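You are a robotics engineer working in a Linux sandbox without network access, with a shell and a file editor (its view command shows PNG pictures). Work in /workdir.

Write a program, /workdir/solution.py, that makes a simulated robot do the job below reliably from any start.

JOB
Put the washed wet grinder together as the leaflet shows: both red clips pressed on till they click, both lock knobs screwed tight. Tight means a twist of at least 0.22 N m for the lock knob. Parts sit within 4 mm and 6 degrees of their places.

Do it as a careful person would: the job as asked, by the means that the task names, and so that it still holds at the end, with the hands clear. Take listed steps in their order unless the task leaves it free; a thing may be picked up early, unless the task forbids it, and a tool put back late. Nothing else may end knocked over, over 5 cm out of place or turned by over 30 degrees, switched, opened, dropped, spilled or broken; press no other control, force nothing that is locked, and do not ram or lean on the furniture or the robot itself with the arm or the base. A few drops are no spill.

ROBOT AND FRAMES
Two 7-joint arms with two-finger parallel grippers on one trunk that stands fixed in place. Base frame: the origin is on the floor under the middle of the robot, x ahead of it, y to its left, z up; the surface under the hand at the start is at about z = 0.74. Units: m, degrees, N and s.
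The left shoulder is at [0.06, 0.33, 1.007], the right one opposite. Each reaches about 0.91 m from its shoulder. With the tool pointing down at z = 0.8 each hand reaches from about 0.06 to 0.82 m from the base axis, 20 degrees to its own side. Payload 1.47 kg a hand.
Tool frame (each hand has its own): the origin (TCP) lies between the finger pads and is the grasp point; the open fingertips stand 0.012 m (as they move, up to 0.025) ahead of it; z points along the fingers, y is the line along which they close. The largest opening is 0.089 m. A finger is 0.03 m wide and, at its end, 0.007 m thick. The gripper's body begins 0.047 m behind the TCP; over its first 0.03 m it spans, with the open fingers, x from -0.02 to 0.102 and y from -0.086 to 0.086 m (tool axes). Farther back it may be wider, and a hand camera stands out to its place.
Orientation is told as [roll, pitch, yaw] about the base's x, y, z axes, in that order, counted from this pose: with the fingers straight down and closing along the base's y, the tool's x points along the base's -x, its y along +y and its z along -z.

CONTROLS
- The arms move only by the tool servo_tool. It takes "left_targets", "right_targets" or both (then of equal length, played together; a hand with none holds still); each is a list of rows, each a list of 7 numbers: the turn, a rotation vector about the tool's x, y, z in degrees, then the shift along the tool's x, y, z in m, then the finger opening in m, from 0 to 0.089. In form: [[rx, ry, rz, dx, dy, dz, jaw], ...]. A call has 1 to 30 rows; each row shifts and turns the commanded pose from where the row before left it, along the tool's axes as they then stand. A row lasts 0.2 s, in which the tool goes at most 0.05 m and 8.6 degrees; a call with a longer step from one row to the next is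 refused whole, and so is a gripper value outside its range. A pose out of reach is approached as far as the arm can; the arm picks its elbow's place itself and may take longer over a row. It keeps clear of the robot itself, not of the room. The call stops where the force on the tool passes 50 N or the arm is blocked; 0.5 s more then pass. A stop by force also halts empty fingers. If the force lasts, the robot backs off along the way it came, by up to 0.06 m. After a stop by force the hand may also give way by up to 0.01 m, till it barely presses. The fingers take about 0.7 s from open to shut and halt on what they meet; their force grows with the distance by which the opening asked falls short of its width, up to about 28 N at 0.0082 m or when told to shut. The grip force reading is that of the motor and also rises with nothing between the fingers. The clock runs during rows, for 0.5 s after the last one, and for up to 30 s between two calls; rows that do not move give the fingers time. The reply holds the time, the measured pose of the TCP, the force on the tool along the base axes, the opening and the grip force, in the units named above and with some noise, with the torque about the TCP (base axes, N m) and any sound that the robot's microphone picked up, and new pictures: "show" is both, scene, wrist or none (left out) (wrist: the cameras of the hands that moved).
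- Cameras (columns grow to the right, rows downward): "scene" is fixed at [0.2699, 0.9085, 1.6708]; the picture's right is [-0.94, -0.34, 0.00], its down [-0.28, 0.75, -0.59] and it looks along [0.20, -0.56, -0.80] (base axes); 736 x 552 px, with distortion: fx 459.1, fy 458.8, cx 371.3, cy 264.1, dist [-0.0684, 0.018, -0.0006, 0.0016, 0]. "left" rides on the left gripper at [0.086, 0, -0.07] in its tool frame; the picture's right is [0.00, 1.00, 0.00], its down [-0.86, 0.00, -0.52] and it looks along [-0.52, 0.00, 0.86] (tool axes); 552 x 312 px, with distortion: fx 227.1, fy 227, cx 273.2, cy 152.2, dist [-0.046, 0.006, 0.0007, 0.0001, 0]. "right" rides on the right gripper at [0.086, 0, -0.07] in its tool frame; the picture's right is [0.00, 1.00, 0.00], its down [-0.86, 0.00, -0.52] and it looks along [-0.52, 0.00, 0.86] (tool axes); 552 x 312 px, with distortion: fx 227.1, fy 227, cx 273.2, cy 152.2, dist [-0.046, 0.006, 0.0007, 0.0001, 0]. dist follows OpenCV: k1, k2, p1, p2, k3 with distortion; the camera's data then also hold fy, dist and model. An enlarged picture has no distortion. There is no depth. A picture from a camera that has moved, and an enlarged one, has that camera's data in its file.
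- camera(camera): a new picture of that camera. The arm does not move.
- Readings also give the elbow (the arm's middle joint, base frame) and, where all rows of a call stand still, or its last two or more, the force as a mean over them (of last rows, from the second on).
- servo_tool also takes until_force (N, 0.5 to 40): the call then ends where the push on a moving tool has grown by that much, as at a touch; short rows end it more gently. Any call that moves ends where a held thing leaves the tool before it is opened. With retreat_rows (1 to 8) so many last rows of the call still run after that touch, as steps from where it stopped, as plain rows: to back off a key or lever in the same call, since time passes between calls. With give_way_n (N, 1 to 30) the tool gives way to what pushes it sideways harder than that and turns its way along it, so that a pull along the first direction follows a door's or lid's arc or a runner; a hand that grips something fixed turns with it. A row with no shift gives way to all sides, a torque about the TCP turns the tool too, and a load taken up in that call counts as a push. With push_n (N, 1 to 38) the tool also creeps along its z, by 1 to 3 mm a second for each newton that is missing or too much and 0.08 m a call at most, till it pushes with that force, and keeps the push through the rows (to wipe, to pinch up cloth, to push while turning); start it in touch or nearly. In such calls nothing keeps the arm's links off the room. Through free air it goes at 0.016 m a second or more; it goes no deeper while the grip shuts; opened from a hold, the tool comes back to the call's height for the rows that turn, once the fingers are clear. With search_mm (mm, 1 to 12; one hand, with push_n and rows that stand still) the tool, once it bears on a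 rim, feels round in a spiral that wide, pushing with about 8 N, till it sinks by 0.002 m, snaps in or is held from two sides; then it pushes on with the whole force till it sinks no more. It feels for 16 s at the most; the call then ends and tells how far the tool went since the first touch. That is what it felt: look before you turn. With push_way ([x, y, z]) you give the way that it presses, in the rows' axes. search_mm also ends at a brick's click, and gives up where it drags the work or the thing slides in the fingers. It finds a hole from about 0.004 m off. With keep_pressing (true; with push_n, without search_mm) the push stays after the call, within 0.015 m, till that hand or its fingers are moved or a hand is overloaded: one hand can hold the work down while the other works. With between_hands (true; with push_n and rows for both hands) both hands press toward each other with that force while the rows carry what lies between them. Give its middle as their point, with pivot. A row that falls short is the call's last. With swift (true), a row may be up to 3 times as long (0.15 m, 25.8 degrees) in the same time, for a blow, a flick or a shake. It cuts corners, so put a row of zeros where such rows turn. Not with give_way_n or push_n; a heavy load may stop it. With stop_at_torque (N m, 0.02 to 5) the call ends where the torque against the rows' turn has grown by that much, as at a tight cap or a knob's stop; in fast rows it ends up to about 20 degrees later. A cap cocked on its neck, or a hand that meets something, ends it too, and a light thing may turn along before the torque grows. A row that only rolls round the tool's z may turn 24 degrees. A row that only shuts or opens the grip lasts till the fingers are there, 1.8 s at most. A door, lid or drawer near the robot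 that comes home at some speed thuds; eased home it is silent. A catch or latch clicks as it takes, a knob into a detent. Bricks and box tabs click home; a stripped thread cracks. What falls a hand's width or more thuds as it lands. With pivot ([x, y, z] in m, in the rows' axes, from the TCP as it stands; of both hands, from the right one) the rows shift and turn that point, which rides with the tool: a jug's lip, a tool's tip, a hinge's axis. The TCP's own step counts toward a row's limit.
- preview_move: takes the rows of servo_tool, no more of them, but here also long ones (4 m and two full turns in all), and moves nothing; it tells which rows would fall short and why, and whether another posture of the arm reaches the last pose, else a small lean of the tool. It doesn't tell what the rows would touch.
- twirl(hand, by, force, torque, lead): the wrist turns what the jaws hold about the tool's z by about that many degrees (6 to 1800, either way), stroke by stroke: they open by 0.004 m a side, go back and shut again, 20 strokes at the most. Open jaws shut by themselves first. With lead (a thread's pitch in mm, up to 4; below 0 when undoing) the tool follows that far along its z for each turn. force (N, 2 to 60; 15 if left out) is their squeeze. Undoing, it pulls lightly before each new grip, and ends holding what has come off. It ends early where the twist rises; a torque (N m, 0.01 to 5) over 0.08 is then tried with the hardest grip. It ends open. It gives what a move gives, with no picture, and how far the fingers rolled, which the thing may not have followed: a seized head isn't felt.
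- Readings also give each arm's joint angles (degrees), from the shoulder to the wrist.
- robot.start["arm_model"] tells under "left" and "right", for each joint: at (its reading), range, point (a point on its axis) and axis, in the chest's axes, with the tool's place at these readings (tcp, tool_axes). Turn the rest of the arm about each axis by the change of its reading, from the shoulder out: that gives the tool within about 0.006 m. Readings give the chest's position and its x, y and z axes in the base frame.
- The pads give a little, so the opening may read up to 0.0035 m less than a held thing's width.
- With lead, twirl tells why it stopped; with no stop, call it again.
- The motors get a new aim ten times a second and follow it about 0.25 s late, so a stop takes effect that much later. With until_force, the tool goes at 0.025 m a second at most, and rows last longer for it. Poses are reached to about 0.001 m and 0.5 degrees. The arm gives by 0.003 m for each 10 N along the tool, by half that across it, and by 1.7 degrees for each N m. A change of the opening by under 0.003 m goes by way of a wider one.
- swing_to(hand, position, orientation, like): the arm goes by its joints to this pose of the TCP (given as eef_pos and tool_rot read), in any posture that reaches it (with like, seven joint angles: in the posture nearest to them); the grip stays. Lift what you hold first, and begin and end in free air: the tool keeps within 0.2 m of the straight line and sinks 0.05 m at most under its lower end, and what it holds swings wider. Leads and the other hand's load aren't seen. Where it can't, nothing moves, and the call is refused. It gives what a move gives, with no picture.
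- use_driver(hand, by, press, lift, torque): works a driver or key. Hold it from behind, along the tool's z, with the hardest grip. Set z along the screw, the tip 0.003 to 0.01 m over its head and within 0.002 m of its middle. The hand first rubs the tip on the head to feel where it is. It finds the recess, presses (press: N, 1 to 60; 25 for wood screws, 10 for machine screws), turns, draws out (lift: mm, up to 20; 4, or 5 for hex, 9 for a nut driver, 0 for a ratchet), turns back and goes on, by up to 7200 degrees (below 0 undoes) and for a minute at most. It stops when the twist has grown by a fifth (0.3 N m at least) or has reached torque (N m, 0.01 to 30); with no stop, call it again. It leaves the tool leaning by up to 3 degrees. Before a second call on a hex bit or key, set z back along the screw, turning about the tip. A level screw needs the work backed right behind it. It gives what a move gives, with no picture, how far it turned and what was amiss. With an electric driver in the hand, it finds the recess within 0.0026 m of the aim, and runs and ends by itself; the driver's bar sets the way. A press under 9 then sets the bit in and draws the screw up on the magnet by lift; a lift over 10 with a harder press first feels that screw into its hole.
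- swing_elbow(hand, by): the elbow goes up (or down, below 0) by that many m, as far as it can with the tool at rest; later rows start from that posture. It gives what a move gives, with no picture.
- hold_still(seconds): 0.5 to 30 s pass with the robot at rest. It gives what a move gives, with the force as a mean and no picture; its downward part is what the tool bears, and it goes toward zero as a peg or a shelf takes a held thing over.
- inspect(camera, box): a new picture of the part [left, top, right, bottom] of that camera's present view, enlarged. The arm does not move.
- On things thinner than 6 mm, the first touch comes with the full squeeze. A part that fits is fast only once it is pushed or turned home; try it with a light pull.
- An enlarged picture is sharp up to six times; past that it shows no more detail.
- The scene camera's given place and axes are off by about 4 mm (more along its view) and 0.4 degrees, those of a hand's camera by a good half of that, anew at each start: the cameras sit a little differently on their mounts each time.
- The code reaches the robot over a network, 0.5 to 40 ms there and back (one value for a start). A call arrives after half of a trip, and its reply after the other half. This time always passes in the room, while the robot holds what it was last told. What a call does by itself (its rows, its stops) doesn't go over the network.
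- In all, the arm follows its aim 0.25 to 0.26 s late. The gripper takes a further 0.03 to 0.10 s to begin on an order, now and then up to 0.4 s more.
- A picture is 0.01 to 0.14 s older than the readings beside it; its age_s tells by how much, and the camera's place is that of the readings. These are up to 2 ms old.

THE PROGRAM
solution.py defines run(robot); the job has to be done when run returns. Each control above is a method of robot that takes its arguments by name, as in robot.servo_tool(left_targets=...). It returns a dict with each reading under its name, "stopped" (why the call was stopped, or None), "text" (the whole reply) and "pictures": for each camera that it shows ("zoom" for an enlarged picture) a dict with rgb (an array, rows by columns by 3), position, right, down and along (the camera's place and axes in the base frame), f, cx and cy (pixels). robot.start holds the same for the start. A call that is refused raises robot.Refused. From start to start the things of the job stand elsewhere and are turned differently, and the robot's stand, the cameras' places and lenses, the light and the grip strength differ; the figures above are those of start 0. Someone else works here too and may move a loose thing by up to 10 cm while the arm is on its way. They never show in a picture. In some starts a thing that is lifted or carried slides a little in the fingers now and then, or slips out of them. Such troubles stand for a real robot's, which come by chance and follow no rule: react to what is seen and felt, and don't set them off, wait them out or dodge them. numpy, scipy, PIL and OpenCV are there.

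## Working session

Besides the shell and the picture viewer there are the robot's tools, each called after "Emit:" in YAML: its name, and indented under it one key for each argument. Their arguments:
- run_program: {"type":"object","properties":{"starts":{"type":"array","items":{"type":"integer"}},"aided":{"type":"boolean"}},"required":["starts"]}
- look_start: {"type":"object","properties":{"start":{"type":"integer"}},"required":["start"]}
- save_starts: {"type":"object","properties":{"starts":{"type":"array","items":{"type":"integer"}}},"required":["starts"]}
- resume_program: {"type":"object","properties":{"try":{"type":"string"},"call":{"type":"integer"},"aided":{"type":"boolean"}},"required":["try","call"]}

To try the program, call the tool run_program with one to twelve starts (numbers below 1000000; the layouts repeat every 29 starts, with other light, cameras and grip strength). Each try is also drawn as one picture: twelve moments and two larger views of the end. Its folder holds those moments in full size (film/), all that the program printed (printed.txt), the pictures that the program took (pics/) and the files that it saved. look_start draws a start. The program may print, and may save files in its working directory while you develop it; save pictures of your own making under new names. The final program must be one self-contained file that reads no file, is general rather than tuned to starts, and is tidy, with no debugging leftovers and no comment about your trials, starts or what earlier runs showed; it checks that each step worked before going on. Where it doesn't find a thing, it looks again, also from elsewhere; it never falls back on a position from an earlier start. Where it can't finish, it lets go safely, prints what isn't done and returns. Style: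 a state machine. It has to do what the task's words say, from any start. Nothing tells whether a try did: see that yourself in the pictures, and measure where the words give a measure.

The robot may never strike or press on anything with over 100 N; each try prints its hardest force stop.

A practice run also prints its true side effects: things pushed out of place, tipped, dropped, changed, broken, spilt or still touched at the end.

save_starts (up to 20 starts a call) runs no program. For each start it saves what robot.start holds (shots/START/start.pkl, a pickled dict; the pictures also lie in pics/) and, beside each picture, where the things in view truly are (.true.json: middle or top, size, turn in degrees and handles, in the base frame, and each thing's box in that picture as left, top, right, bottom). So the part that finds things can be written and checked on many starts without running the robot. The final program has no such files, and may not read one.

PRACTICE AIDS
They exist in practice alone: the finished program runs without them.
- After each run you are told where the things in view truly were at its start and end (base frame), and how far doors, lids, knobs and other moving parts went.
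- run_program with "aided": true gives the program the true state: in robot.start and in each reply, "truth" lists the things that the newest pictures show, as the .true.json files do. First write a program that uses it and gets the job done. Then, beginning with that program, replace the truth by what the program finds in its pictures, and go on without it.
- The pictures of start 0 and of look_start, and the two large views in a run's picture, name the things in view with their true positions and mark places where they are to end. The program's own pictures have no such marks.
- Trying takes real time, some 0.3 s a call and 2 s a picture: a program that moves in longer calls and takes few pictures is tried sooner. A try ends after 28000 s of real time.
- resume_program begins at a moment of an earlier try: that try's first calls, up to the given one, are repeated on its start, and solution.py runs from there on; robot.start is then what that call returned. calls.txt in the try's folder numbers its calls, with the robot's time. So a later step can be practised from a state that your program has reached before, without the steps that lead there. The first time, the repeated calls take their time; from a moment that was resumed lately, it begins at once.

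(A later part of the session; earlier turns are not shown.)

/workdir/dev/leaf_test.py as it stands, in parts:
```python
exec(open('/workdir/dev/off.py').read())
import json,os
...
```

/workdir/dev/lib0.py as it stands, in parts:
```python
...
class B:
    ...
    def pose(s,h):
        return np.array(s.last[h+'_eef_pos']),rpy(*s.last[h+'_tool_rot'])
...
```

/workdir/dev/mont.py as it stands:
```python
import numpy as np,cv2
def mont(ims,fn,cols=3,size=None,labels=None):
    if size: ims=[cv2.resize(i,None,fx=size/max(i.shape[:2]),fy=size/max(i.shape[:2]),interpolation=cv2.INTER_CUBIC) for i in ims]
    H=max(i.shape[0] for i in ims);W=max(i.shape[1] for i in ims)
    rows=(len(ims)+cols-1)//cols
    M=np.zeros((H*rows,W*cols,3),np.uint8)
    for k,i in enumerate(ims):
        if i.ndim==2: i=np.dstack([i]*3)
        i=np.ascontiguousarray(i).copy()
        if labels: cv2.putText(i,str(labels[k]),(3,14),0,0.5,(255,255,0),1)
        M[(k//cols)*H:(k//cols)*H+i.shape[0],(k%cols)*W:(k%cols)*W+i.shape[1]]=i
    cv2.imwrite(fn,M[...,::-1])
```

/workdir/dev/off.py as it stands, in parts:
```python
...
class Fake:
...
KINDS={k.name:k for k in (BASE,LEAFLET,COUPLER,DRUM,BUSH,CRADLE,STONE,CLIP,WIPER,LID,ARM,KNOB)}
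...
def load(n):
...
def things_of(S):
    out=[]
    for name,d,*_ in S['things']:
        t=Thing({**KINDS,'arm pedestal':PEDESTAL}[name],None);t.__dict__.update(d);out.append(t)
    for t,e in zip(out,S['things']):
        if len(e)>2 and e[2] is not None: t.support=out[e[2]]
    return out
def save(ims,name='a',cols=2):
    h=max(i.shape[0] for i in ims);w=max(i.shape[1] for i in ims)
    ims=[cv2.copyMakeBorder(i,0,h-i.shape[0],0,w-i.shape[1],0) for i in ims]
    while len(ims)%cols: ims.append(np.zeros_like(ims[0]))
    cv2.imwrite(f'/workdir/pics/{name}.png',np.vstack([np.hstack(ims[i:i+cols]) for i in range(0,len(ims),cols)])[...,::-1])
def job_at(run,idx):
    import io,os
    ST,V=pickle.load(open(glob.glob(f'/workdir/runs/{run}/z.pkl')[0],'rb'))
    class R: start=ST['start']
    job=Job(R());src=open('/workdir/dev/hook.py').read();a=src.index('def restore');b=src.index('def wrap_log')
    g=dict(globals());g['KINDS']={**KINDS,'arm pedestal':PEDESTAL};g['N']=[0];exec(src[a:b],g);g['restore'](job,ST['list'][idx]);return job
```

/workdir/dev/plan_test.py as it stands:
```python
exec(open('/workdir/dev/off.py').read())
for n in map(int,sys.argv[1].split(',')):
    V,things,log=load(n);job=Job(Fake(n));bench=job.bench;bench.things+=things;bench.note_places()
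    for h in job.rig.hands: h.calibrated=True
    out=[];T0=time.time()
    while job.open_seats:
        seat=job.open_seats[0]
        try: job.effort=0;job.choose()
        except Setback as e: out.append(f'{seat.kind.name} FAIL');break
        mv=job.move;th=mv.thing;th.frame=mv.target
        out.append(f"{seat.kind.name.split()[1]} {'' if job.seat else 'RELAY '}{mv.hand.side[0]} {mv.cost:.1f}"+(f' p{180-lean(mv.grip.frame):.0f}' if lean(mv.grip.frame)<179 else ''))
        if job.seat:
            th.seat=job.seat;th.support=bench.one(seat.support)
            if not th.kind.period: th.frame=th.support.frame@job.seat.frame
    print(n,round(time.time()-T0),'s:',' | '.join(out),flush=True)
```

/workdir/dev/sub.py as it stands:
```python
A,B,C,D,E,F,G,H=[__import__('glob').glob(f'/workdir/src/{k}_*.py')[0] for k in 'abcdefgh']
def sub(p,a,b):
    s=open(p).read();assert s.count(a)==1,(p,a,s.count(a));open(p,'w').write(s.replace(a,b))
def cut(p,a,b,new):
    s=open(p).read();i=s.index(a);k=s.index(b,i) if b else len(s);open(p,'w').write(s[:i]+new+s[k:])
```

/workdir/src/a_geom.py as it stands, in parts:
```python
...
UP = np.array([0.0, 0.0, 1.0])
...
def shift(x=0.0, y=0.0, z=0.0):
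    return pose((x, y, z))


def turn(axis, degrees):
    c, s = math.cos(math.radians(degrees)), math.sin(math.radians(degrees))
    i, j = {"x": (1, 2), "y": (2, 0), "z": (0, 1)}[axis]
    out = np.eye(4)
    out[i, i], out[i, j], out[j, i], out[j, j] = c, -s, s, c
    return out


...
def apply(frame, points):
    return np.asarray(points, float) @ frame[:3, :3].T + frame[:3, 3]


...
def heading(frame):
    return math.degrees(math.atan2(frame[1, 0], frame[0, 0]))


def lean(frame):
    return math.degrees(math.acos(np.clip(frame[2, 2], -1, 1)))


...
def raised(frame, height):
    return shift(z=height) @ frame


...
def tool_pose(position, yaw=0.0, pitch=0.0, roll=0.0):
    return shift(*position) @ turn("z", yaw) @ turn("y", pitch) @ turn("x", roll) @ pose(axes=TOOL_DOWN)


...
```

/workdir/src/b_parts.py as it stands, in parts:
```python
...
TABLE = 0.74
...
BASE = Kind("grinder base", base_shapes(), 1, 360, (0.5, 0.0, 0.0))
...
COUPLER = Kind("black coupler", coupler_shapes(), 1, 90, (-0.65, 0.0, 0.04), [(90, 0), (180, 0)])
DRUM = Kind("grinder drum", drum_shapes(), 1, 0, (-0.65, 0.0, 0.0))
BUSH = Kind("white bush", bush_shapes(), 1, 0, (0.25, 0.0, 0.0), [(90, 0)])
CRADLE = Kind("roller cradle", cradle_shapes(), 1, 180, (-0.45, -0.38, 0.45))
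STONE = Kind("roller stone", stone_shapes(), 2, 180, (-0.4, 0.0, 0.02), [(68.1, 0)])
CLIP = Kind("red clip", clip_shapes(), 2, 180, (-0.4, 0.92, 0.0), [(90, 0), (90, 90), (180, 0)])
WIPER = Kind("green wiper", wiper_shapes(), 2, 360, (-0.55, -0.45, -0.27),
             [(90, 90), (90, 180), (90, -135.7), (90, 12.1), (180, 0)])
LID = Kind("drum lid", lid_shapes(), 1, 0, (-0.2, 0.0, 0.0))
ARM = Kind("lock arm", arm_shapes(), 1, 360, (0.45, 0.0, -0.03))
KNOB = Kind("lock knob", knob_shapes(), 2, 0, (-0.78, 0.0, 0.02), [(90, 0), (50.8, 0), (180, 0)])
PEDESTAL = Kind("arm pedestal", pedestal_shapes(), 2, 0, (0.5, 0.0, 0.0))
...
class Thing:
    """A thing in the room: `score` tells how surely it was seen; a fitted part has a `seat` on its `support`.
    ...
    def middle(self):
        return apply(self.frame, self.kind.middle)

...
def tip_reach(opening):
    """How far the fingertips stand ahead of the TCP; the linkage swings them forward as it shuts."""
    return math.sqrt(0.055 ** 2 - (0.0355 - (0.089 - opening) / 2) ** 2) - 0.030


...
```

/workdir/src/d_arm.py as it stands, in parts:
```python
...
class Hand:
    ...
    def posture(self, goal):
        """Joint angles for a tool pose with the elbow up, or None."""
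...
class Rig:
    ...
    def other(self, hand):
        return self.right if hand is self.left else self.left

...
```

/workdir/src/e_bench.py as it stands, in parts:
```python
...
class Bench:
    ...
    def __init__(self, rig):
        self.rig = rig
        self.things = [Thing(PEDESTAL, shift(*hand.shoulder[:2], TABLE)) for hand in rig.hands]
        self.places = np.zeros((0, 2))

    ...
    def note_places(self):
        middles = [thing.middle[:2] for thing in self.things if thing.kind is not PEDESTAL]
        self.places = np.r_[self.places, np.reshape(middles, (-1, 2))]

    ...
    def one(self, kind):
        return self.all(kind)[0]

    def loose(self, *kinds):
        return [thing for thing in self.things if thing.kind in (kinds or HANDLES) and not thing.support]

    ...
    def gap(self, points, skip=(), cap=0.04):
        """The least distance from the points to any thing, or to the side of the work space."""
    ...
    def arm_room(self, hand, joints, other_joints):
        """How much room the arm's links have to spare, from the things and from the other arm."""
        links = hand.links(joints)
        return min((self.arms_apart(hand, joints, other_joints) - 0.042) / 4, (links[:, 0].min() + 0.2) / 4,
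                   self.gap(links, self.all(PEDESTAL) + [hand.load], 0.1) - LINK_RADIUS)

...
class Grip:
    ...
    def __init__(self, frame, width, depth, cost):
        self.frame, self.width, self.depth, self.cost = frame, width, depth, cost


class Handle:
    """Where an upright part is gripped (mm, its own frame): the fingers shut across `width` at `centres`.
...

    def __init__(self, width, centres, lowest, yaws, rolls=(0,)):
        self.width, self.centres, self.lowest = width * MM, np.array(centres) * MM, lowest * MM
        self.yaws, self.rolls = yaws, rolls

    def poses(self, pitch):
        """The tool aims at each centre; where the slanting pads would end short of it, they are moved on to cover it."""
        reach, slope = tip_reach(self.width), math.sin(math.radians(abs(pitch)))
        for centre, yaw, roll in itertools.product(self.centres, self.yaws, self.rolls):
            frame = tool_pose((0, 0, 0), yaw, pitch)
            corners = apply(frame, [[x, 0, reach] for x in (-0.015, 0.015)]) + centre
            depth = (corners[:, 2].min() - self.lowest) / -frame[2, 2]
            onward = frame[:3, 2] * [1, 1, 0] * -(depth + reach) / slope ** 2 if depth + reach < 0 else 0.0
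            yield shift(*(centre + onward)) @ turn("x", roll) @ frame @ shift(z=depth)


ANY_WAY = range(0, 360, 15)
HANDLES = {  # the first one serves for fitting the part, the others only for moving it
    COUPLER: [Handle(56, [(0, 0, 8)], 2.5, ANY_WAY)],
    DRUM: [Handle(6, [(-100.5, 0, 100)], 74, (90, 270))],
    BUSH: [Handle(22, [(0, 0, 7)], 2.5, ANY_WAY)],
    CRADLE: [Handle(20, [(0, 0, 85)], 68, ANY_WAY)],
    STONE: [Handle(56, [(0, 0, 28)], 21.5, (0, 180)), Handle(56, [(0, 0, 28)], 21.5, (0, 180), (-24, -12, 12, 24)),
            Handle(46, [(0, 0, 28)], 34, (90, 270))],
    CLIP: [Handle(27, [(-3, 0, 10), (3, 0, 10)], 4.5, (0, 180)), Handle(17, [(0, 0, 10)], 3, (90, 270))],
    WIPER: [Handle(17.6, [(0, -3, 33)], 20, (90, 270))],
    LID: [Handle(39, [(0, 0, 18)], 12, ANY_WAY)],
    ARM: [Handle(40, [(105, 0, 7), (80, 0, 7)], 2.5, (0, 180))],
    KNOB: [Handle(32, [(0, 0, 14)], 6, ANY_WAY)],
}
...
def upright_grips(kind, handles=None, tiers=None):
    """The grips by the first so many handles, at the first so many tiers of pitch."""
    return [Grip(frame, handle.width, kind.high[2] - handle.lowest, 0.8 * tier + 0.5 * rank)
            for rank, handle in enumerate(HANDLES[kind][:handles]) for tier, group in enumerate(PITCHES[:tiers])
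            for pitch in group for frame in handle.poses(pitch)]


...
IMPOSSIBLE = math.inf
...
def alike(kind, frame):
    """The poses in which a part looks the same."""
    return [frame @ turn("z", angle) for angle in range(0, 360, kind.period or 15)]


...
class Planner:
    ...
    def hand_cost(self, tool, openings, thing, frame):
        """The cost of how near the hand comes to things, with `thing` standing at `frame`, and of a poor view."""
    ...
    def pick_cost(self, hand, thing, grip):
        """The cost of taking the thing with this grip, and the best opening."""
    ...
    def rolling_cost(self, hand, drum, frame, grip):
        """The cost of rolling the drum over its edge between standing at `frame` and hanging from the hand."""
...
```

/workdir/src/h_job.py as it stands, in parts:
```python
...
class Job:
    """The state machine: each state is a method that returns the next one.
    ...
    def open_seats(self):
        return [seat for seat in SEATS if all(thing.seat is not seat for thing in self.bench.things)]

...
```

```bash
cd /workdir; export OMP_NUM_THREADS=1 OPENBLAS_NUM_THREADS=1; python - <<'E'
s=open('/workdir/dev/plan_test.py').read()
s=s.replace("    V,things,log=load(n);job=Job(Fake(n));bench=job.bench;bench.things+=things;bench.note_places()\n","""    if n<15: V,things,log=load(n);job=Job(Fake(n));bench=job.bench;bench.things+=things;bench.note_places()
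    else:
        L=pickle.load(open(f'/workdir/runs/030_start{n}/z.pkl','rb'))[0]['list'];job=job_at(f'030_start{n}',[S['state'] for S in L].index('choose'));bench=job.bench
""")
open('/workdir/dev/plan_test.py','w').write(s)
E
(python dev/plan_test.py 21,20,19,18,17,16,15,14,13,12,11 > /tmp/p1.txt 2>&1 &) ; python dev/plan_test.py 0,1,2,3,4,5,6,7,8,9,10 > /tmp/p0.txt 2>&1; sleep 20; cat /tmp/p0.txt /tmp/p1.txt | cut -c1-420
```

```text
/workdir/src/e_bench.py:240: RuntimeWarning: invalid value encountered in divide
  onward = frame[:3, 2] * [1, 1, 0] * -(depth + reach) / slope ** 2 if depth + reach < 0 else 0.0
0 10 s: coupler l 1.8 | drum l 0.7 | bush l 5.0 | cradle l 0.2 | stone r 4.0 | stone RELAY r 5.1 | stone l 2.5 | clip l 3.9 p12 | clip RELAY r 8.1 p12 | clip l 3.0 p12 | wiper l 1.5 | wiper l 2.8 | lid l 0.3 | arm r 1.5 | knob l 0.6 | knob r 2.5
1 16 s: coupler r 3.3 | drum l 0.5 | bush r 5.9 p12 | cradle l 0.0 | stone l 2.6 | stone RELAY r 5.1 | stone l 2.5 | clip RELAY r 8.5 p24 | clip l 2.8 p12 | clip RELAY r 10.1 p24 | clip l 3.0 p12 | wiper l 1.6 | wiper l 1.6 | lid l 0.3 | arm r 1.6 | knob r 2.3 | knob RELAY l 5.5 p12 | knob r 2.1
2 10 s: coupler l 3.5 | drum l 0.7 | bush l 3.6 | cradle l 0.8 p12 | stone r 4.0 | stone RELAY l 6.9 p12 | stone l 2.5 | clip l 2.0 | clip l 5.2 p24 | wiper l 1.6 | wiper RELAY l 4.3 | wiper l 1.8 | lid l 0.3 | arm r 1.8 | knob r 2.1 | knob r 2.1
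3 11 s: coupler l 1.9 | drum l 0.6 | bush l 3.6 | cradle l 0.0 | stone RELAY r 5.0 | stone l 2.5 | stone RELAY r 5.4 | stone l 2.7 | clip l 2.0 | clip RELAY r 5.2 | clip l 2.0 | wiper l 1.6 | wiper l 1.7 | lid l 0.3 | arm r 3.2 p24 | knob r 2.1 | knob r 3.6
4 8 s: coupler l 3.4 | drum l 0.5 | bush l 6.4 p24 | cradle l 0.8 p12 | stone l 3.5 | stone r 4.3 | clip l 2.0 | clip l 3.0 | wiper l 1.6 | wiper l 1.7 | lid l 0.3 | arm r 1.8 | knob l 1.7 | knob r 2.1
5 11 s: coupler r 3.2 | drum l 0.6 | bush l 5.1 | cradle l 0.1 | stone r 4.3 | stone RELAY r 8.5 p27 | stone l 2.6 | clip l 4.8 p24 | clip RELAY r 6.5 | clip l 2.9 p12 | wiper l 1.5 | wiper l 2.5 | lid l 0.3 | arm r 1.6 | knob r 2.2 | knob r 2.2
6 10 s: coupler l 2.3 | drum l 0.7 | bush l 5.6 p12 | cradle l 0.0 | stone RELAY r 5.0 | stone l 2.5 | stone RELAY r 5.2 | stone l 2.7 | clip l 2.1 | clip l 2.5 | wiper l 1.6 | wiper l 2.7 | lid l 1.7 p12 | arm r 2.4 p12 | knob r 2.2 | knob r 4.4
7 25 s: black coupler FAIL
8 15 s: coupler l 1.8 | drum l 0.5 | bush l 4.6 | cradle l 0.0 | stone RELAY r 5.1 | stone l 2.6 | stone RELAY r 9.6 p49 | stone l 2.7 | clip l 2.7 | clip RELAY r 5.4 | clip l 2.0 | wiper l 1.6 | wiper l 4.3 p12 | lid l 1.1 p12 | arm r 4.3 p34 | knob RELAY r 3.1 | knob l 0.6 | knob RELAY r 3.1 | knob l 0.6
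9 10 s: coupler l 3.9 | drum l 0.5 | bush r 5.9 p12 | cradle l 0.0 | stone r 4.2 | stone RELAY l 6.2 p12 | stone l 2.5 | clip l 2.7 | clip RELAY r 7.4 p24 | clip l 2.0 | wiper l 1.6 | wiper l 1.7 | lid l 0.3 | arm l 0.1 | knob r 2.1 | knob RELAY l 6.4 p24 | knob r 2.1
10 9 s: coupler r 3.6 | drum l 0.5 | bush r 6.4 p12 | cradle l 0.0 | stone l 2.5 | stone r 4.0 | clip l 4.6 p12 | clip RELAY r 6.4 | clip l 3.0 p12 | wiper l 1.5 | wiper l 1.7 | lid l 0.3 | arm r 1.6 | knob r 2.1 | knob RELAY l 6.3 p24 | knob r 2.1
/workdir/src/e_bench.py:240: RuntimeWarning: invalid value encountered in divide
  onward = frame[:3, 2] * [1, 1, 0] * -(depth + reach) / slope ** 2 if depth + reach < 0 else 0.0
21 13 s: coupler l 2.9 | drum l 0.5 | bush RELAY r 9.8 p12 | bush l 3.7 | cradle l 1.0 p12 | stone l 3.9 | stone RELAY l 6.2 p24 | stone l 2.7 | clip l 2.0 | clip l 2.1 | wiper l 1.5 | wiper l 2.4 | lid l 0.3 | arm r 1.5 | knob r 2.1 | knob r 2.1
Traceback (most recent call last):
  File "/workdir/dev/plan_test.py", line 10, in <module>
    try: job.effort=0;job.choose()
                      ~~~~~~~~~~^^
  File "/workdir/src/h_job.py", line 132, in choose
    self.move = (self.planner.righting(first) if fallen else self.way_to_seat(loose)) or self.planner.clearing(first)
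                                                             ~~~~~~~~~~~~~~~~^^^^^^^
  File "/workdir/src/h_job.py", line 145, in way_to_seat
    move = direct = cheapest(self.planner.fitting(fitters, thing, seats[0], targets) for thing in loose)
                    ~~~~~~~~^^^^^^^^^^^^^^^^^^^^^^^^^^^^^^^^^^^^^^^^^^^^^^^^^^^^^^^^^^^^^^^^^^^^^^^^^^^^
  File "/workdir/src/e_bench.py", line 335, in cheapest
    return min(filter(None, moves), key=lambda move: move.cost, default=None)
  File "/workdir/src/h_job.py", line 145, in <genexpr>
    move = direct = cheapest(self.planner.fitting(fitters, thing, seats[0], targets) for thing in loose)
                             ~~~~~~~~~~~~~~~~~~~~^^^^^^^^^^^^^^^^^^^^^^^^^^^^^^^^^^^
  File "/workdir/src/e_bench.py", line 413, in fitting
    return self.rolling_move(fitters, thing, targets)
           ~~~~~~~~~~~~~~~~~^^^^^^^^^^^^^^^^^^^^^^^^^
  File "/workdir/src/e_bench.py", line 517, in rolling_move
    ups = [(self.rolling_cost(hand, drum, frame, grip) + self.history_cost(hand, frame @ grip.frame), frame)
            ~~~~~~~~~~~~~~~~~^^^^^^^^^^^^^^^^^^^^^^^^^
  File "/workdir/src/e_bench.py", line 499, in rolling_cost
    borne = edge[0] > self.bench.extent[0][0] - 0.02
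                      ^^^^^^^^^^^^^^^^^
  File "/workdir/src/e_bench.py", line 27, in extent
    return self.places.min(0), self.places.max(0)
           ~~~~~~~~~~~~~~~^^^
ValueError: zero-size array to reduction operation minimum which has no identity
```

```bash
cd /workdir; export OMP_NUM_THREADS=1 OPENBLAS_NUM_THREADS=1; cat > /tmp/e.py <<'E'
exec(open('/workdir/dev/sub.py').read())
cut(E,'    def poses(self, pitch):','ANY_WAY =','''    def poses(self, pitch):
        """The tool aims at each centre; where slanting pads would end short of a narrow part's, they go on to cover it."""
        for centre, yaw, roll in itertools.product(self.centres, self.yaws, self.rolls):
            frame, reach = tool_pose((0, 0, 0), yaw, pitch), tip_reach(self.width)
            corners = apply(frame, [[x, 0, reach] for x in (-0.015, 0.015)]) + centre
            depth = (corners[:, 2].min() - self.lowest) / -frame[2, 2]
            if self.width < 0.025 and depth + reach < 0:
                onward = frame[:3, 2] * [1, 1, 0]
                centre = centre - onward * (depth + reach) / (onward @ onward)
            yield shift(*centre) @ turn("x", roll) @ frame @ shift(z=depth)


''')
s=open('/workdir/dev/plan_test.py').read()
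s=s.replace("[S['state'] for S in L].index('choose')","[S['state'] for S in L].index('calibrate')+1")
open('/workdir/dev/plan_test.py','w').write(s)
E
python /tmp/e.py; (python dev/plan_test.py 21,20,19,18,17,16,15,14,13 > /tmp/p1.txt 2>&1 &) ; python dev/plan_test.py 7,1,4,5,8,9,11,12 > /tmp/p0.txt 2>&1; sleep 20; cat /tmp/p0.txt /tmp/p1.txt | cut -c1-420
```

```text
7 16 s: coupler RELAY r 12.9 p44 | coupler l 2.5 | drum l 0.4 | bush l 9.4 p24 | cradle l 0.0 | stone r 5.8 | stone RELAY r 5.4 | stone l 2.6 | clip r 3.8 | clip l 6.5 p24 | wiper l 1.6 | wiper RELAY l 7.8 | wiper l 5.1 p12 | lid l 0.3 | arm l 0.0 | knob l 0.7 | knob r 2.2
1 12 s: coupler r 3.3 | drum l 0.5 | bush r 5.9 p12 | cradle l 0.0 | stone l 2.6 | stone RELAY r 5.1 | stone l 2.5 | clip r 7.8 p24 | clip RELAY l 8.5 p24 | clip r 3.7 | wiper l 1.6 | wiper l 1.6 | lid l 0.3 | arm r 1.6 | knob r 2.3 | knob RELAY l 5.5 p12 | knob r 2.1
4 8 s: coupler l 3.4 | drum l 0.5 | bush l 6.4 p24 | cradle l 0.8 p12 | stone l 3.5 | stone r 4.3 | clip l 2.0 | clip l 3.0 | wiper l 1.6 | wiper l 1.7 | lid l 0.3 | arm r 1.8 | knob l 1.7 | knob r 2.1
5 12 s: coupler r 3.2 | drum l 0.6 | bush l 5.1 | cradle l 0.1 | stone r 4.3 | stone RELAY r 7.0 p12 | stone l 2.5 | clip l 4.5 p24 | clip RELAY r 6.5 | clip l 2.9 p12 | wiper l 1.5 | wiper l 2.5 | lid l 0.3 | arm r 1.6 | knob r 2.2 | knob r 2.2
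8 17 s: coupler l 1.8 | drum l 0.5 | bush l 4.6 | cradle l 0.0 | stone RELAY r 5.1 | stone l 2.6 | stone RELAY r 9.4 p49 | stone l 2.7 | clip l 2.7 | clip RELAY r 5.4 | clip l 2.0 | wiper l 1.6 | wiper l 4.3 p12 | lid l 1.1 p12 | arm r 4.4 p34 | knob RELAY r 3.1 | knob l 0.6 | knob RELAY r 3.1 | knob l 0.6
9 12 s: coupler l 3.9 | drum l 0.5 | bush r 5.9 p12 | cradle l 0.0 | stone r 4.2 | stone RELAY l 6.0 | stone l 2.5 | clip l 2.7 | clip RELAY r 7.4 p24 | clip l 2.0 | wiper l 1.6 | wiper l 1.7 | lid l 0.3 | arm l 0.1 | knob r 2.1 | knob RELAY l 6.4 p24 | knob r 2.1
11 10 s: coupler l 2.7 | drum l 0.5 | bush l 3.9 | cradle l 0.8 p12 | stone r 4.7 | stone RELAY l 6.9 p12 | stone l 2.5 | clip l 2.0 | clip l 7.3 p24 | wiper l 1.7 | wiper l 1.7 | lid l 1.1 p12 | arm r 1.8 | knob l 0.6 | knob r 2.1
12 11 s: coupler l 2.4 | drum l 0.5 | bush l 5.1 | cradle l 0.0 | stone r 4.6 | stone RELAY r 8.4 p27 | stone l 2.5 | clip l 2.8 | clip r 7.4 p12 | wiper l 1.6 | wiper l 1.7 | lid l 0.4 | arm r 1.9 | knob r 2.1 | knob RELAY r 5.0 p12 | knob l 0.6
21 14 s: coupler l 2.9 | drum l 0.5 | bush RELAY r 9.8 p12 | bush l 3.7 | cradle l 1.0 p12 | stone l 3.9 | stone RELAY l 6.2 p24 | stone l 2.7 | clip l 2.0 | clip l 2.1 | wiper l 1.5 | wiper l 2.4 | lid l 0.3 | arm r 1.5 | knob r 2.1 | knob r 2.1
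20 9 s: coupler r 3.2 | drum l 0.5 | bush l 3.6 | cradle r 1.5 | stone r 4.1 | stone r 5.5 | clip l 2.0 | clip l 4.7 p12 | wiper l 1.6 | wiper l 1.6 | lid l 0.3 | arm r 1.5 | knob r 2.1 | knob r 3.5
19 12 s: coupler l 3.5 | drum l 0.6 | bush l 4.7 | cradle l 0.0 | stone r 4.1 | stone RELAY r 5.1 | stone l 2.5 | clip l 4.5 p24 | clip RELAY r 7.8 p24 | clip l 2.9 p12 | wiper l 1.6 | wiper l 1.8 | lid l 0.3 | arm l 0.9 p12 | knob r 2.1 | knob RELAY l 5.7 p12 | knob r 2.1
18 10 s: coupler r 3.2 | drum l 1.6 | bush r 9.1 p24 | cradle l 0.8 p12 | stone l 2.6 | stone r 6.2 | clip l 2.0 | clip l 2.5 | wiper l 1.7 | wiper l 1.7 | lid l 0.3 | arm r 1.5 | knob r 2.1 | knob r 4.0
17 12 s: coupler r 3.2 | drum l 0.6 | bush l 3.6 | cradle l 0.9 p12 | stone r 4.1 | stone l 4.6 | clip l 2.5 | clip RELAY r 7.0 p12 | clip l 2.0 | wiper l 1.6 | wiper l 1.7 | lid l 0.3 | arm r 1.5 | knob r 2.1 | knob r 3.5
16 9 s: coupler r 5.9 p12 | drum l 0.5 | bush l 4.1 | cradle l 0.0 | stone r 5.5 | stone RELAY r 6.3 p24 | stone l 2.6 | clip l 2.0 | clip r 4.2 | wiper l 1.5 | wiper l 1.8 | lid l 0.3 | arm r 1.6 | knob r 2.1 | knob r 2.1
15 10 s: coupler r 3.3 | drum l 0.6 | bush l 3.7 | cradle l 0.8 p12 | stone l 2.8 | stone r 4.3 | clip r 3.6 | clip RELAY r 6.1 | clip l 2.8 p12 | wiper l 1.6 | wiper l 1.7 | lid l 0.3 | arm r 1.5 | knob r 2.1 | knob r 3.3
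14 17 s: coupler l 2.5 p12 | drum l 0.8 | bush l 3.8 | cradle l 0.0 | stone RELAY r 5.0 | stone l 2.5 | stone RELAY r 7.0 p27 | stone l 2.7 | clip l 2.1 | clip RELAY r 7.0 p12 | clip l 2.0 | wiper l 1.6 | wiper l 5.6 p12 | lid l 1.1 p12 | arm r 2.5 p12 | knob r 2.1 | knob RELAY r 5.5 | knob l 3.0
13 12 s: coupler l 2.5 p12 | drum l 2.0 | bush l 3.7 | cradle l 0.0 | stone RELAY r 5.1 | stone l 2.5 | stone RELAY r 5.1 | stone l 2.6 | clip l 2.5 | clip l 3.0 p12 | wiper l 1.6 | wiper l 1.9 | lid l 2.6 p34 | arm l 2.0 p24 | knob RELAY r 3.1 | knob l 0.6 | knob RELAY r 3.1 | knob l 0.6
```

```bash
cd /workdir; export OMP_NUM_THREADS=1 OPENBLAS_NUM_THREADS=1; cat > dev/lay.py <<'E'
exec(open('/workdir/dev/off.py').read())
import os
if not os.path.exists('/workdir/dev/lay22.pkl'):
    LAY={}
    for n in range(22):
        if n<15: LAY[n]=[(t.kind.name,t.frame) for t in load(n)[1]]
        else:
            L=pickle.load(open(f'/workdir/runs/030_start{n}/z.pkl','rb'))[0]['list'];S=L[[S['state'] for S in L].index('calibrate')+1]
            LAY[n]=[(t.kind.name,t.frame) for t in things_of(S) if t.kind is not PEDESTAL]
    pickle.dump(LAY,open('/workdir/dev/lay22.pkl','wb'))
LAY=pickle.load(open('/workdir/dev/lay22.pkl','rb'))
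def layout(n): return [Thing(KINDS[k],f.copy()) for k,f in LAY[n]]
E
cat > /tmp/t.py <<'E'
exec(open('/workdir/dev/lay.py').read())
ims=[]
for n in range(22):
    im=np.full((200,320,3),230,np.uint8);T=layout(n)+[Thing(PEDESTAL,shift(0.06,y,TABLE)) for y in(-.33,.33)]
    for t in T:
        p=apply(t.frame,t.kind.bulk.point);px=np.c_[(0.95-p[:,1])*210,(0.95-p[:,0])*210]
        col={COUPLER:(0,0,0),BUSH:(255,160,0),CLIP:(255,0,0),WIPER:(0,160,0),CRADLE:(0,0,255),KNOB:(160,0,160),STONE:(90,90,90)}.get(t.kind,(170,170,170))
        cv2.fillConvexPoly(im,cv2.convexHull(np.round(px*8).astype(np.int32)),col,cv2.LINE_AA,3)
    cv2.putText(im,str(n),(3,15),0,0.5,(0,0,0));im[-1]=0;im[:,-1]=0;ims.append(im)
    o=[]
    for t in T:
        if t.kind in(COUPLER,BUSH):
            g=sorted((u.gap(apply(t.frame,t.kind.bulk.point)+0.012*UP,0.2),u.kind.name.split()[-1]) for u in T if u is not t)[:2]
            o.append(f"{t.kind.name} {np.round(t.middle[:2],2)} "+' '.join(f'{b}{a*1000:.0f}' for a,b in g))
    print(n,o)
save(ims,cols=5)
E
python /tmp/t.py
```

```text
0 ['black coupler [0.28 0.08] base27 bush43', 'white bush [0.23 0.14] coupler43 base100']
1 ['black coupler [0.28 0.3 ] base27 bush59', 'white bush [0.24 0.21] coupler59 clip88']
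2 ['black coupler [0.31 0.29] drum37 base50', 'white bush [0.28 0.11] clip83 base93']
3 ['black coupler [0.36 0.23] base50 bush75', 'white bush [0.37 0.12] clip43 base61']
4 ['black coupler [0.32 0.3 ] base44 drum47', 'white bush [0.34 0.18] clip28 base39']
5 ['black coupler [0.31 0.31] bush24 base51', 'white bush [0.3  0.24] coupler24 base79']
6 ['black coupler [0.36 0.29] base52 drum64', 'white bush [0.4  0.13] base22 clip38']
7 ['black coupler [0.28 0.38] base33 drum34', 'white bush [0.5  0.43] base20 drum76']
8 ['black coupler [0.41 0.21] clip41 bush42', 'white bush [0.44 0.13] clip17 base34']
9 ['black coupler [0.27 0.07] cradle19 clip20', 'white bush [0.22 0.25] clip54 pedestal95']
10 ['black coupler [0.26 0.28] bush43 base49', 'white bush [0.27 0.37] drum39 coupler43']
11 ['black coupler [0.32 0.22] base42 clip77', 'white bush [0.34 0.11] base40 clip47']
12 ['black coupler [0.34 0.18] base23 clip44', 'white bush [0.32 0.02] clip23 base59']
13 ['black coupler [0.42 0.31] base36 bush55', 'white bush [0.43 0.41] base43 drum49']
14 ['black coupler [0.42 0.26] clip25 base43', 'white bush [0.42 0.13] clip46 base52']
15 ['black coupler [0.29 0.29] base16 drum59', 'white bush [ 0.32 -0.06] cradle28 base63']
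16 ['black coupler [0.29 0.34] base19 drum37', 'white bush [0.22 0.1 ] clip89 clip94']
17 ['black coupler [0.29 0.23] base23 clip81', 'white bush [0.24 0.  ] clip40 clip55']
18 ['black coupler [0.28 0.23] base31 clip60', 'white bush [ 0.39 -0.08] base31 cradle35']
19 ['black coupler [0.28 0.15] bush22 base31', 'white bush [0.28 0.08] coupler22 clip24']
20 ['black coupler [0.3  0.27] drum56 clip58', 'white bush [ 0.37 -0.13] base32 cradle67']
21 ['black coupler [0.32 0.38] drum33 base34', 'white bush [0.36 0.2 ] base20 clip103']
```

View /workdir/pics/a.png

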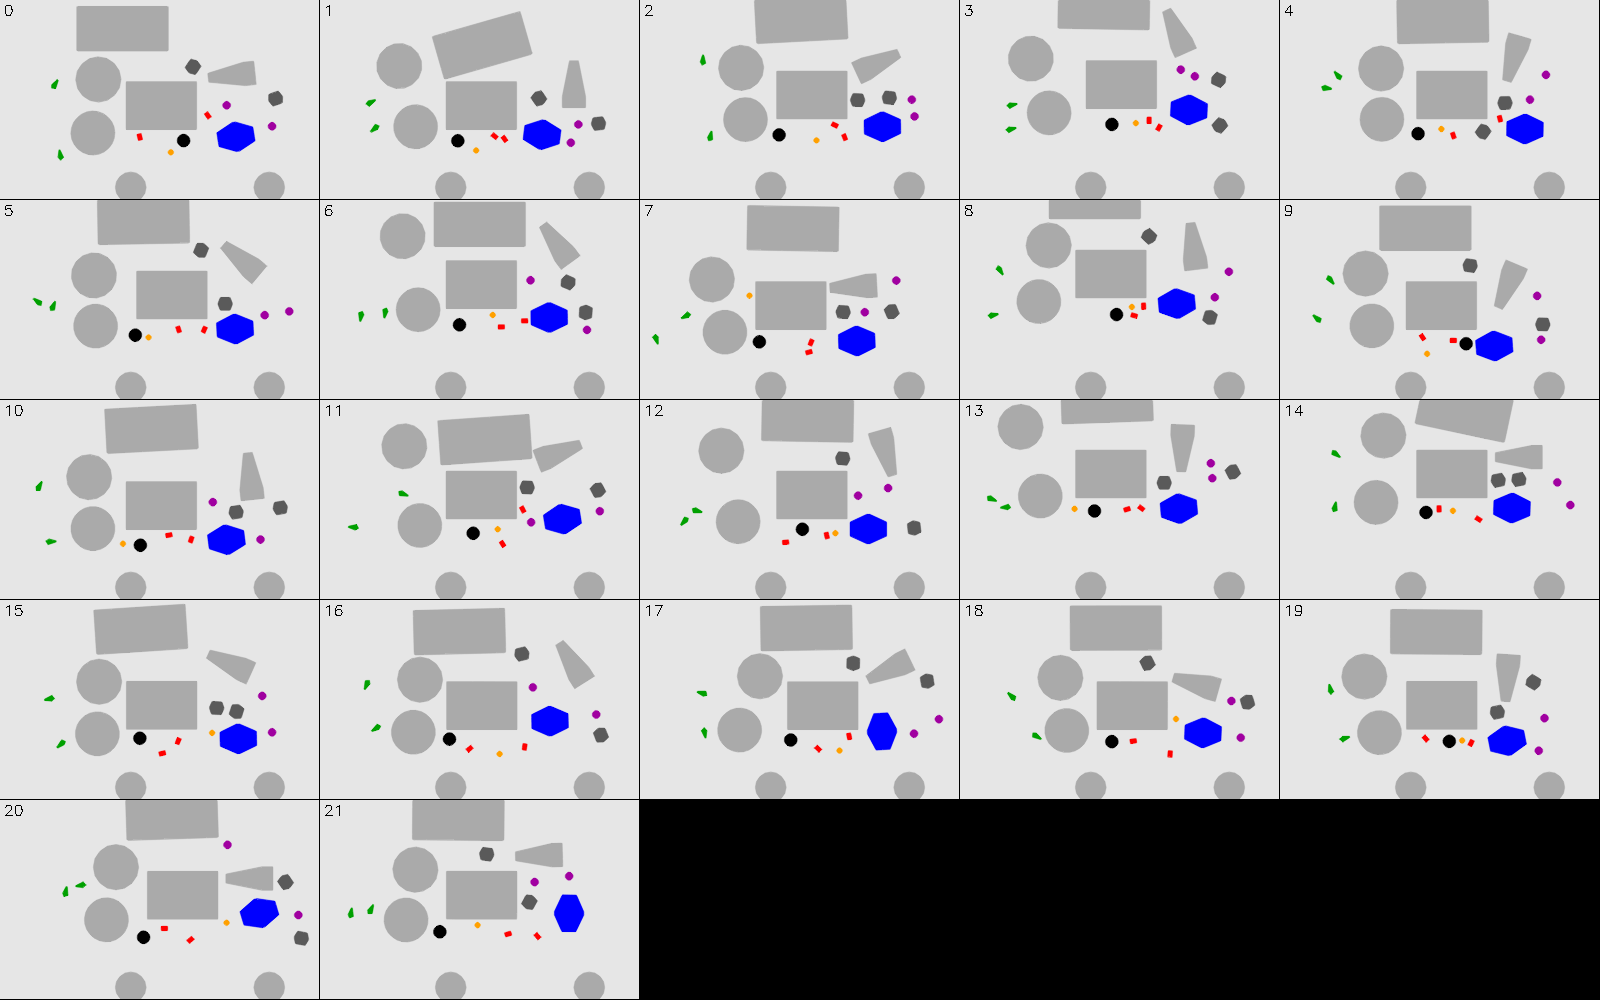

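```bash
cd /workdir; export OMP_NUM_THREADS=1 OPENBLAS_NUM_THREADS=1; cat > dev/pick_test.py <<'E'
exec(open('/workdir/dev/lay.py').read())
def staged(n,kind):
    job=Job(Fake(n%15));bench=job.bench;bench.things+=layout(n);bench.note_places()
    for h in job.rig.hands: h.calibrated=True
    while job.open_seats[0].kind is not kind:
        seat=job.open_seats[0];th=bench.loose(seat.kind)[0];th.seat=seat;th.support=bench.one(seat.support);th.frame=th.support.frame@seat.frame
        if seat.kind is CRADLE: th.frame=pose(th.frame[:3,3])@turn('z',90)
    return job
def case(kind,seed):
    rng=np.random.default_rng(seed);n=int(rng.integers(22));job=staged(n,kind);bench=job.bench;th=bench.loose(kind)[rng.integers(kind.count)]
    for _ in range(200):
        m=layout(int(rng.integers(22)));o=[t for t in m if t.kind is kind][rng.integers(kind.count)];b=[t for t in m if t.kind is BASE][0]
        p=o.frame[:2,3]-b.frame[:2,3]+bench.one(BASE).frame[:2,3]+rng.normal(0,0.025,2)
        th.frame=shift(*p,TABLE)@turn('z',rng.uniform(0,360))
        if p[0]-kind.radius>0.195 and bench.gap(apply(th.frame,kind.bulk.point),[th])>0.015: return job,th,n
    return None,None,n
if __name__=='__main__' and len(sys.argv)>2:
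  for name in sys.argv[1].split(','):
    kind=globals()[name];bad=[];N=int(sys.argv[2]);t0=time.time()
    for seed in range(N):
        job,th,n=case(kind,seed)
        if job is None: continue
        if kind is DRUM: ok=any(job.planner.rolling_cost(h,th,f,g)<IMPOSSIBLE for h in job.rig.hands for g in upright_grips(DRUM,1,1) for f in alike(DRUM,th.frame))
        else: ok=any(job.planner.pick_cost(h,th,g)[0]<IMPOSSIBLE for g in upright_grips(kind) for h in job.rig.hands)
        if not ok:
            g=sorted((u.gap(apply(th.frame,kind.bulk.point)+0.012*UP,0.2),u.kind.name.split()[-1]) for u in job.bench.things if u is not th)[:3]
            bad.append(f"   seed {seed} lay {n} {np.round(th.middle[:2],3)} h{heading(th.frame):.0f} "+' '.join(f'{b}{a*1000:.0f}' for a,b in g))
    print(name,len(bad),'of',N,round(time.time()-t0),'s');print('\n'.join(bad),flush=True)
E
(timeout 500 python dev/pick_test.py CLIP,STONE,WIPER,KNOB,ARM,LID,CRADLE 100 > /tmp/p1.txt 2>&1 &) ; timeout 500 python dev/pick_test.py COUPLER,BUSH,DRUM 100 > /tmp/p0.txt 2>&1; sleep 5; cat /tmp/p0.txt /tmp/p1.txt
```

```text
COUPLER 0 of 100 5 s

BUSH 0 of 100 6 s

DRUM 0 of 100 6 s

CLIP 0 of 100 5 s

STONE 0 of 100 2 s

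WIPER 1 of 100 1 s
   seed 24 lay 8 [0.682 0.761] h-157 wiper25 lid112 arm200
KNOB 0 of 100 2 s

ARM 7 of 100 1 s
   seed 28 lay 14 [ 0.911 -0.199] h-11 leaflet25 base126 bush200
   seed 36 lay 8 [0.853 0.052] h145 leaflet18 base20 drum100
   seed 54 lay 6 [ 0.922 -0.149] h46 leaflet17 base200 bush200
   seed 56 lay 8 [ 0.828 -0.052] h-99 leaflet36 base100 drum170
   seed 74 lay 4 [ 0.794 -0.17 ] h-76 leaflet18 base136 knob156
   seed 93 lay 21 [ 0.747 -0.055] h-53 leaflet51 base54 knob120
   seed 97 lay 3 [ 0.991 -0.106] h-21 leaflet100 base200 bush200
LID 0 of 100 2 s

CRADLE 0 of 100 1 s
```

```bash
cd /workdir; export OMP_NUM_THREADS=1 OPENBLAS_NUM_THREADS=1; cat > /tmp/e.py <<'E'
exec(open('/workdir/dev/sub.py').read())
sub(E,'''WIPER: [Handle(17.6, [(0, -3, 33)], 20, (90, 270))],''','''WIPER: [Handle(17.6, [(0, -3, 33)], 20, (90, 270)), Handle(15.8, [(0, 0, 42)], 36.5, (0, 180))],''')
sub(E,'''ARM: [Handle(40, [(105, 0, 7), (80, 0, 7)], 2.5, (0, 180))],''','''ARM: [Handle(40, [(105, 0, 7), (80, 0, 7)], 2.5, (0, 180)), Handle(40, [(128, 0, 7), (55, 0, 7)], 2.5, (0, 180))],''')
sub('/workdir/dev/pick_test.py',"p=o.frame[:2,3]-b","p=o.middle[:2]-b")
sub('/workdir/dev/pick_test.py',"@turn('z',rng.uniform(0,360))","@turn('z',rng.uniform(0,360))@shift(*-kind.middle[:2])")
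E
python /tmp/e.py
(timeout 500 python dev/pick_test.py CLIP,STONE,WIPER,KNOB,ARM,LID,CRADLE 600 > /tmp/p1.txt 2>&1 &) ; timeout 500 python dev/pick_test.py COUPLER,BUSH,DRUM 600 > /tmp/p0.txt 2>&1; sleep 5; cat /tmp/p0.txt /tmp/p1.txt
```

```text
COUPLER 3 of 600 41 s
   seed 369 lay 16 [0.287 0.365] h82 drum15 base22 clip74
   seed 424 lay 7 [0.292 0.396] h-75 base18 drum22 pedestal141
   seed 541 lay 7 [0.288 0.373] h-159 base21 drum39 pedestal134
BUSH 0 of 600 46 s

DRUM 1 of 600 40 s
   seed 441 lay 13 [0.452 0.547] h-87 bush27 base45 wiper50
CLIP 1 of 600 44 s
   seed 370 lay 7 [0.247 0.348] h37 base76 drum76 pedestal103
STONE 4 of 600 14 s
   seed 115 lay 13 [0.795 0.118] h0 leaflet36 base51 drum98
   seed 376 lay 8 [0.784 0.162] h162 base40 leaflet56 drum68
   seed 421 lay 3 [0.75  0.125] h129 leaflet38 base52 drum74
   seed 524 lay 1 [0.623 0.054] h93 leaflet22 base32 drum86
WIPER 0 of 600 8 s

KNOB 1 of 600 14 s
   seed 336 lay 8 [0.865 0.031] h150 leaflet47 base136 drum191
ARM 12 of 600 10 s
   seed 36 lay 8 [ 0.845 -0.034] h145 base42 leaflet47 drum139
   seed 84 lay 14 [ 0.796 -0.355] h82 leaflet113 knob188 base200
   seed 168 lay 8 [ 0.782 -0.106] h-70 base64 leaflet95 drum165
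   seed 280 lay 8 [ 0.834 -0.045] h-83 leaflet29 base89 drum148
   seed 286 lay 6 [ 0.807 -0.19 ] h93 leaflet53 base100 knob163
   seed 295 lay 3 [ 0.837 -0.045] h-34 leaflet36 base73 knob132
   seed 396 lay 13 [ 0.786 -0.081] h129 base37 leaflet67 drum143
   seed 417 lay 3 [ 0.772 -0.17 ] h-74 base82 knob88 leaflet113
   seed 441 lay 13 [ 0.756 -0.029] h-30 base25 leaflet45 drum115
   seed 506 lay 13 [ 0.788 -0.109] h117 leaflet53 base63 knob143
   seed 509 lay 21 [ 0.776 -0.064] h-51 leaflet45 base81 knob135
   seed 533 lay 13 [ 0.802 -0.113] h118 leaflet48 base69 knob154
LID 0 of 600 10 s

CRADLE 0 of 600 9 s
```

```bash
cd /workdir; export OMP_NUM_THREADS=1 OPENBLAS_NUM_THREADS=1; cat > /tmp/e.py <<'E'
exec(open('/workdir/dev/sub.py').read())
sub(E,'''    def __init__(self, width, centres, lowest, yaws, rolls=(0,)):''','''    def __init__(self, width, centres, lowest, yaws, rolls=(0,), cost=0.0):''')
sub(E,"        self.yaws, self.rolls = yaws, rolls\n","        self.yaws, self.rolls, self.cost = yaws, rolls, cost\n")
cut(E,"    STONE: [Handle(56","    KNOB: [Handle",'''    STONE: [Handle(56, [(0, 0, 28)], 21.5, (0, 180)), Handle(56, [(0, 0, 28)], 21.5, (0, 180), (-24, -12, 12, 24), 0.5),
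            Handle(46, [(0, 0, 28)], 34, (90, 270), cost=1.0)],
    CLIP: [Handle(27, [(-3, 0, 10), (3, 0, 10)], 4.5, (0, 180)), Handle(17, [(0, 0, 10)], 3, (90, 270), cost=0.5)],
    WIPER: [Handle(17.6, [(0, -3, 33)], 20, (90, 270)), Handle(15.8, [(0, 0, 42)], 36.5, (0, 180), cost=6.0)],
    LID: [Handle(39, [(0, 0, 18)], 12, ANY_WAY)],
    ARM: [Handle(40, [(105, 0, 7), (80, 0, 7)], 2.5, (0, 180)), Handle(40, [(128, 0, 7), (55, 0, 7)], 2.5, (0, 180), cost=2.0),
          Handle(49.6, [(173, -43, 7), (173, 43, 7)], 2.5, (90, 270), cost=6.0)],
''')
sub(E,'''0.8 * tier + 0.5 * rank)
            for rank, handle in enumerate(HANDLES[kind][:handles]) for''','''0.8 * tier + handle.cost)
            for handle in HANDLES[kind][:handles] for''')
E
python /tmp/e.py
timeout 500 python dev/pick_test.py ARM,WIPER 600; cat > /tmp/t.py <<'E'
import sys;sys.argv=sys.argv[:1]
exec(open('/workdir/dev/pick_test.py').read())
import collections
for kind,seeds in ((COUPLER,(369,424,541)),(CLIP,(370,)),(STONE,(115,376,421,524))):
  for seed in seeds:
    job,th,n=case(kind,seed);P=job.planner;c=collections.Counter()
    for g in upright_grips(kind):
        tool=th.frame@g.frame
        hc=P.hand_cost(tool,(g.width,g.width+0.009),th,th.frame)<IMPOSSIBLE
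        if hc:
            for h in job.rig.hands:
                r=[]
                for f in (tool,raised(tool,0.07)):
                    j=h.posture(f);r.append('noIK' if j is None else 'j7' if abs(j[6])>math.radians(153) else 'room%.0f'%(1000*job.bench.arm_room(h,j,P.parked[job.rig.other(h)])))
                c[h.side[0],round(180-lean(tool)),*r]+=1
    print(kind.name,seed,dict(c))
E
python /tmp/t.py | cut -c1-900
```

```text
ARM 1 of 600 8 s
   seed 295 lay 3 [ 0.837 -0.045] h-34 leaflet36 base73 knob132
WIPER 0 of 600 7 s

black coupler 369 {('l', 12, 'noIK', 'noIK'): 1, ('r', 12, 'room-1', 'room0'): 1, ('l', 24, 'noIK', 'noIK'): 4, ('r', 24, 'room-9', 'room-7'): 2, ('r', 24, 'room-5', 'room-2'): 2, ('l', 34, 'noIK', 'noIK'): 6, ('r', 34, 'room-17', 'room-16'): 2, ('r', 34, 'room-9', 'room-9'): 2, ('r', 34, 'room-0', 'room-0'): 2, ('l', 44, 'noIK', 'noIK'): 2, ('r', 44, 'room2', 'room-1'): 2}
black coupler 424 {('l', 12, 'noIK', 'noIK'): 2, ('r', 12, 'noIK', 'noIK'): 2, ('l', 24, 'noIK', 'noIK'): 6, ('r', 24, 'room-12', 'room-13'): 2, ('r', 24, 'room-6', 'room-8'): 2, ('r', 24, 'room-2', 'room-3'): 2, ('l', 34, 'noIK', 'noIK'): 6, ('r', 34, 'room-17', 'room-17'): 2, ('r', 34, 'room-14', 'room-14'): 2, ('r', 34, 'room-7', 'room-6'): 2, ('l', 44, 'noIK', 'noIK'): 8, ('r', 44, 'noIK', 'noIK'): 2, ('r', 44, 'room-21', 'room-28'): 2, ('r', 44, 'room-17', 'room-22'): 2, ('r', 44, 'room-7', 'room-11'): 2}
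black coupler 541 {('l', 0, 'noIK', 'noIK'): 1, ('r', 0, 'noIK', 'noIK'): 1, ('l', 12, 'noIK', 'noIK'): 6, ('r', 12, 'room-5', 'room-2'): 2, ('r', 12, 'room-2', 'room-0'): 2, ('r', 12, 'room-7', 'noIK'): 2, ('l', 24, 'noIK', 'noIK'): 6, ('r', 24, 'room-9', 'room-8'): 2, ('r', 24, 'room-5', 'room-3'): 2, ('r', 24, 'room-13', 'room-13'): 2, ('l', 34, 'noIK', 'noIK'): 10, ('r', 34, 'room-17', 'room-17'): 2, ('r', 34, 'room-11', 'room-10'): 2, ('r', 34, 'room-2', 'room-1'): 2, ('r', 34, 'noIK', 'noIK'): 2, ('r', 34, 'room-19', 'room-19'): 2, ('l', 44, 'noIK', 'noIK'): 2, ('r', 44, 'room0', 'room-3'): 2}
red clip 370 {('l', 0, 'noIK', 'noIK'): 6, ('r', 0, 'room-4', 'room-0'): 4, ('r', 0, 'room-4', 'room0'): 2, ('l', 12, 'noIK', 'j7'): 2, ('r', 12, 'noIK', 'noIK'): 4, ('l', 12, 'noIK', 'noIK'): 6, ('r', 12, 'room-6', 'room-5'): 4, ('l', 24, 'noIK', 'noIK'): 4, ('r', 24, 'noIK', 'noIK'): 4, ('l', 12, 'noIK', 'room14'): 2, ('r', 12, 'room-2', 'room6'): 1, ('r', 12, 'room-2', 'room8'): 1, ('l', 34, 'noIK', 'noIK'): 2, ('r', 34, 'noIK', 'noIK'): 2, ('l', 44, 'noIK', 'noIK'): 2, ('r', 44, 'noIK', 'noIK'): 2}
roller stone 115 {('l', 0, 'noIK', 'noIK'): 4, ('r', 0, 'noIK', 'noIK'): 4, ('l', 12, 'noIK', 'noIK'): 10, ('r', 12, 'noIK', 'noIK'): 11, ('l', 12, 'room-37', 'room31'): 1, ('l', 24, 'noIK', 'noIK'): 9, ('r', 24, 'noIK', 'noIK'): 10, ('l', 24, 'room-42', 'room2'): 1, ('l', 27, 'noIK', 'noIK'): 5, ('r', 27, 'noIK', 'noIK'): 8, ('l', 17, 'noIK', 'noIK'): 3, ('r', 17, 'noIK', 'noIK'): 4, ('l', 27, 'room-17', 'room10'): 1, ('l', 17, 'room-22', 'room25'): 1, ('l', 33, 'noIK', 'noIK'): 2, ('r', 33, 'noIK', 'noIK'): 3, ('l', 27, 'room-44', 'room-0'): 1, ('l', 27, 'room-56', 'room1'): 1, ('l', 33, 'room-42', 'room-8'): 1, ('l', 34, 'noIK', 'noIK'): 4, ('r', 34, 'noIK', 'noIK'): 4, ('l',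 44, 'noIK', 'noIK'): 4, ('r', 44, 'noIK', 'noIK'): 4}
roller stone 376 {('l', 0, 'noIK', 'noIK'): 4, ('r', 0, 'noIK', 'noIK'): 4, ('l', 12, 'room-11', 'room23'): 1, ('r', 12, 'noIK', 'noIK'): 10, ('l', 12, 'noIK', 'noIK'): 9, ('l', 24, 'noIK', 'noIK'): 6, ('r', 24, 'noIK', 'noIK'): 6, ('l', 34, 'noIK', 'noIK'): 3, ('r', 34, 'noIK', 'noIK'): 3, ('l', 27, 'room-54', 'room2'): 1, ('r', 27, 'noIK', 'noIK'): 7, ('l', 17, 'room-39', 'room15'): 1, ('r', 17, 'noIK', 'noIK'): 5, ('l', 17, 'room-13', 'room35'): 1, ('l', 27, 'room-18', 'room20'): 1, ('l', 27, 'noIK', 'noIK'): 5, ('l', 17, 'noIK', 'noIK'): 3, ('l', 33, 'noIK', 'noIK'): 2, ('r', 33, 'noIK', 'noIK'): 2, ('l', 41, 'noIK', 'noIK'): 1, ('r', 41, 'noIK', 'noIK'): 1, ('l', 36, 'noIK', 'noIK'): 1, ('r', 36, 'noIK', 'noIK'): 1, ('l', 44, 'noIK', 'noIK'): 2, ('r', 44, 'noIK', 'noIK'): 2}
roller stone 421 {('l', 0, 'room2', 'noIK'): 2, ('r', 0, 'noIK', 'noIK'): 4, ('l', 12, 'room-3', 'room40'): 2, ('r', 12, 'noIK', 'noIK'): 12, ('l', 12, 'noIK', 'noIK'): 6, ('l', 24, 'room-24', 'room16'): 1, ('r', 24, 'noIK', 'noIK'): 6, ('l', 24, 'noIK', 'noIK'): 5, ('l', 34, 'noIK', 'noIK'): 3, ('r', 34, 'noIK', 'noIK'): 3, ('l', 12, 'room-20', 'room34'): 1, ('l', 12, 'j7', 'j7'): 1, ('l', 17, 'room-2', 'room40'): 2, ('r', 17, 'noIK', 'noIK'): 6, ('l', 27, 'noIK', 'noIK'): 7, ('r', 27, 'noIK', 'noIK'): 9, ('l', 17, 'noIK', 'noIK'): 4, ('l', 27, 'room-31', 'room18'): 1, ('l', 27, 'room-11', 'room26'): 1, ('l', 33, 'room-12', 'room36'): 2, ('r', 33, 'noIK', 'noIK'): 4, ('l', 33, 'noIK', 'noIK'): 2, ('l', 41, 'room-29', 'room4'): 1, ('r', 41, 'noIK', 'noIK'): 3, ('l', 41, 'noIK', 'noIK'): 2, ('l', 36, 'noIK', 'noIK'): 2, ('r', 36, 'noIK', 'noIK'): 2, ('l', 49, 'noIK', 'noIK'): 2, ('r', 49,
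roller stone 524 {('l', 12, 'room-23', 'room30'): 1, ('r', 12, 'room-23', 'room30'): 1, ('l', 12, 'j7', 'j7'): 1, ('r', 12, 'noIK', 'noIK'): 1}
```

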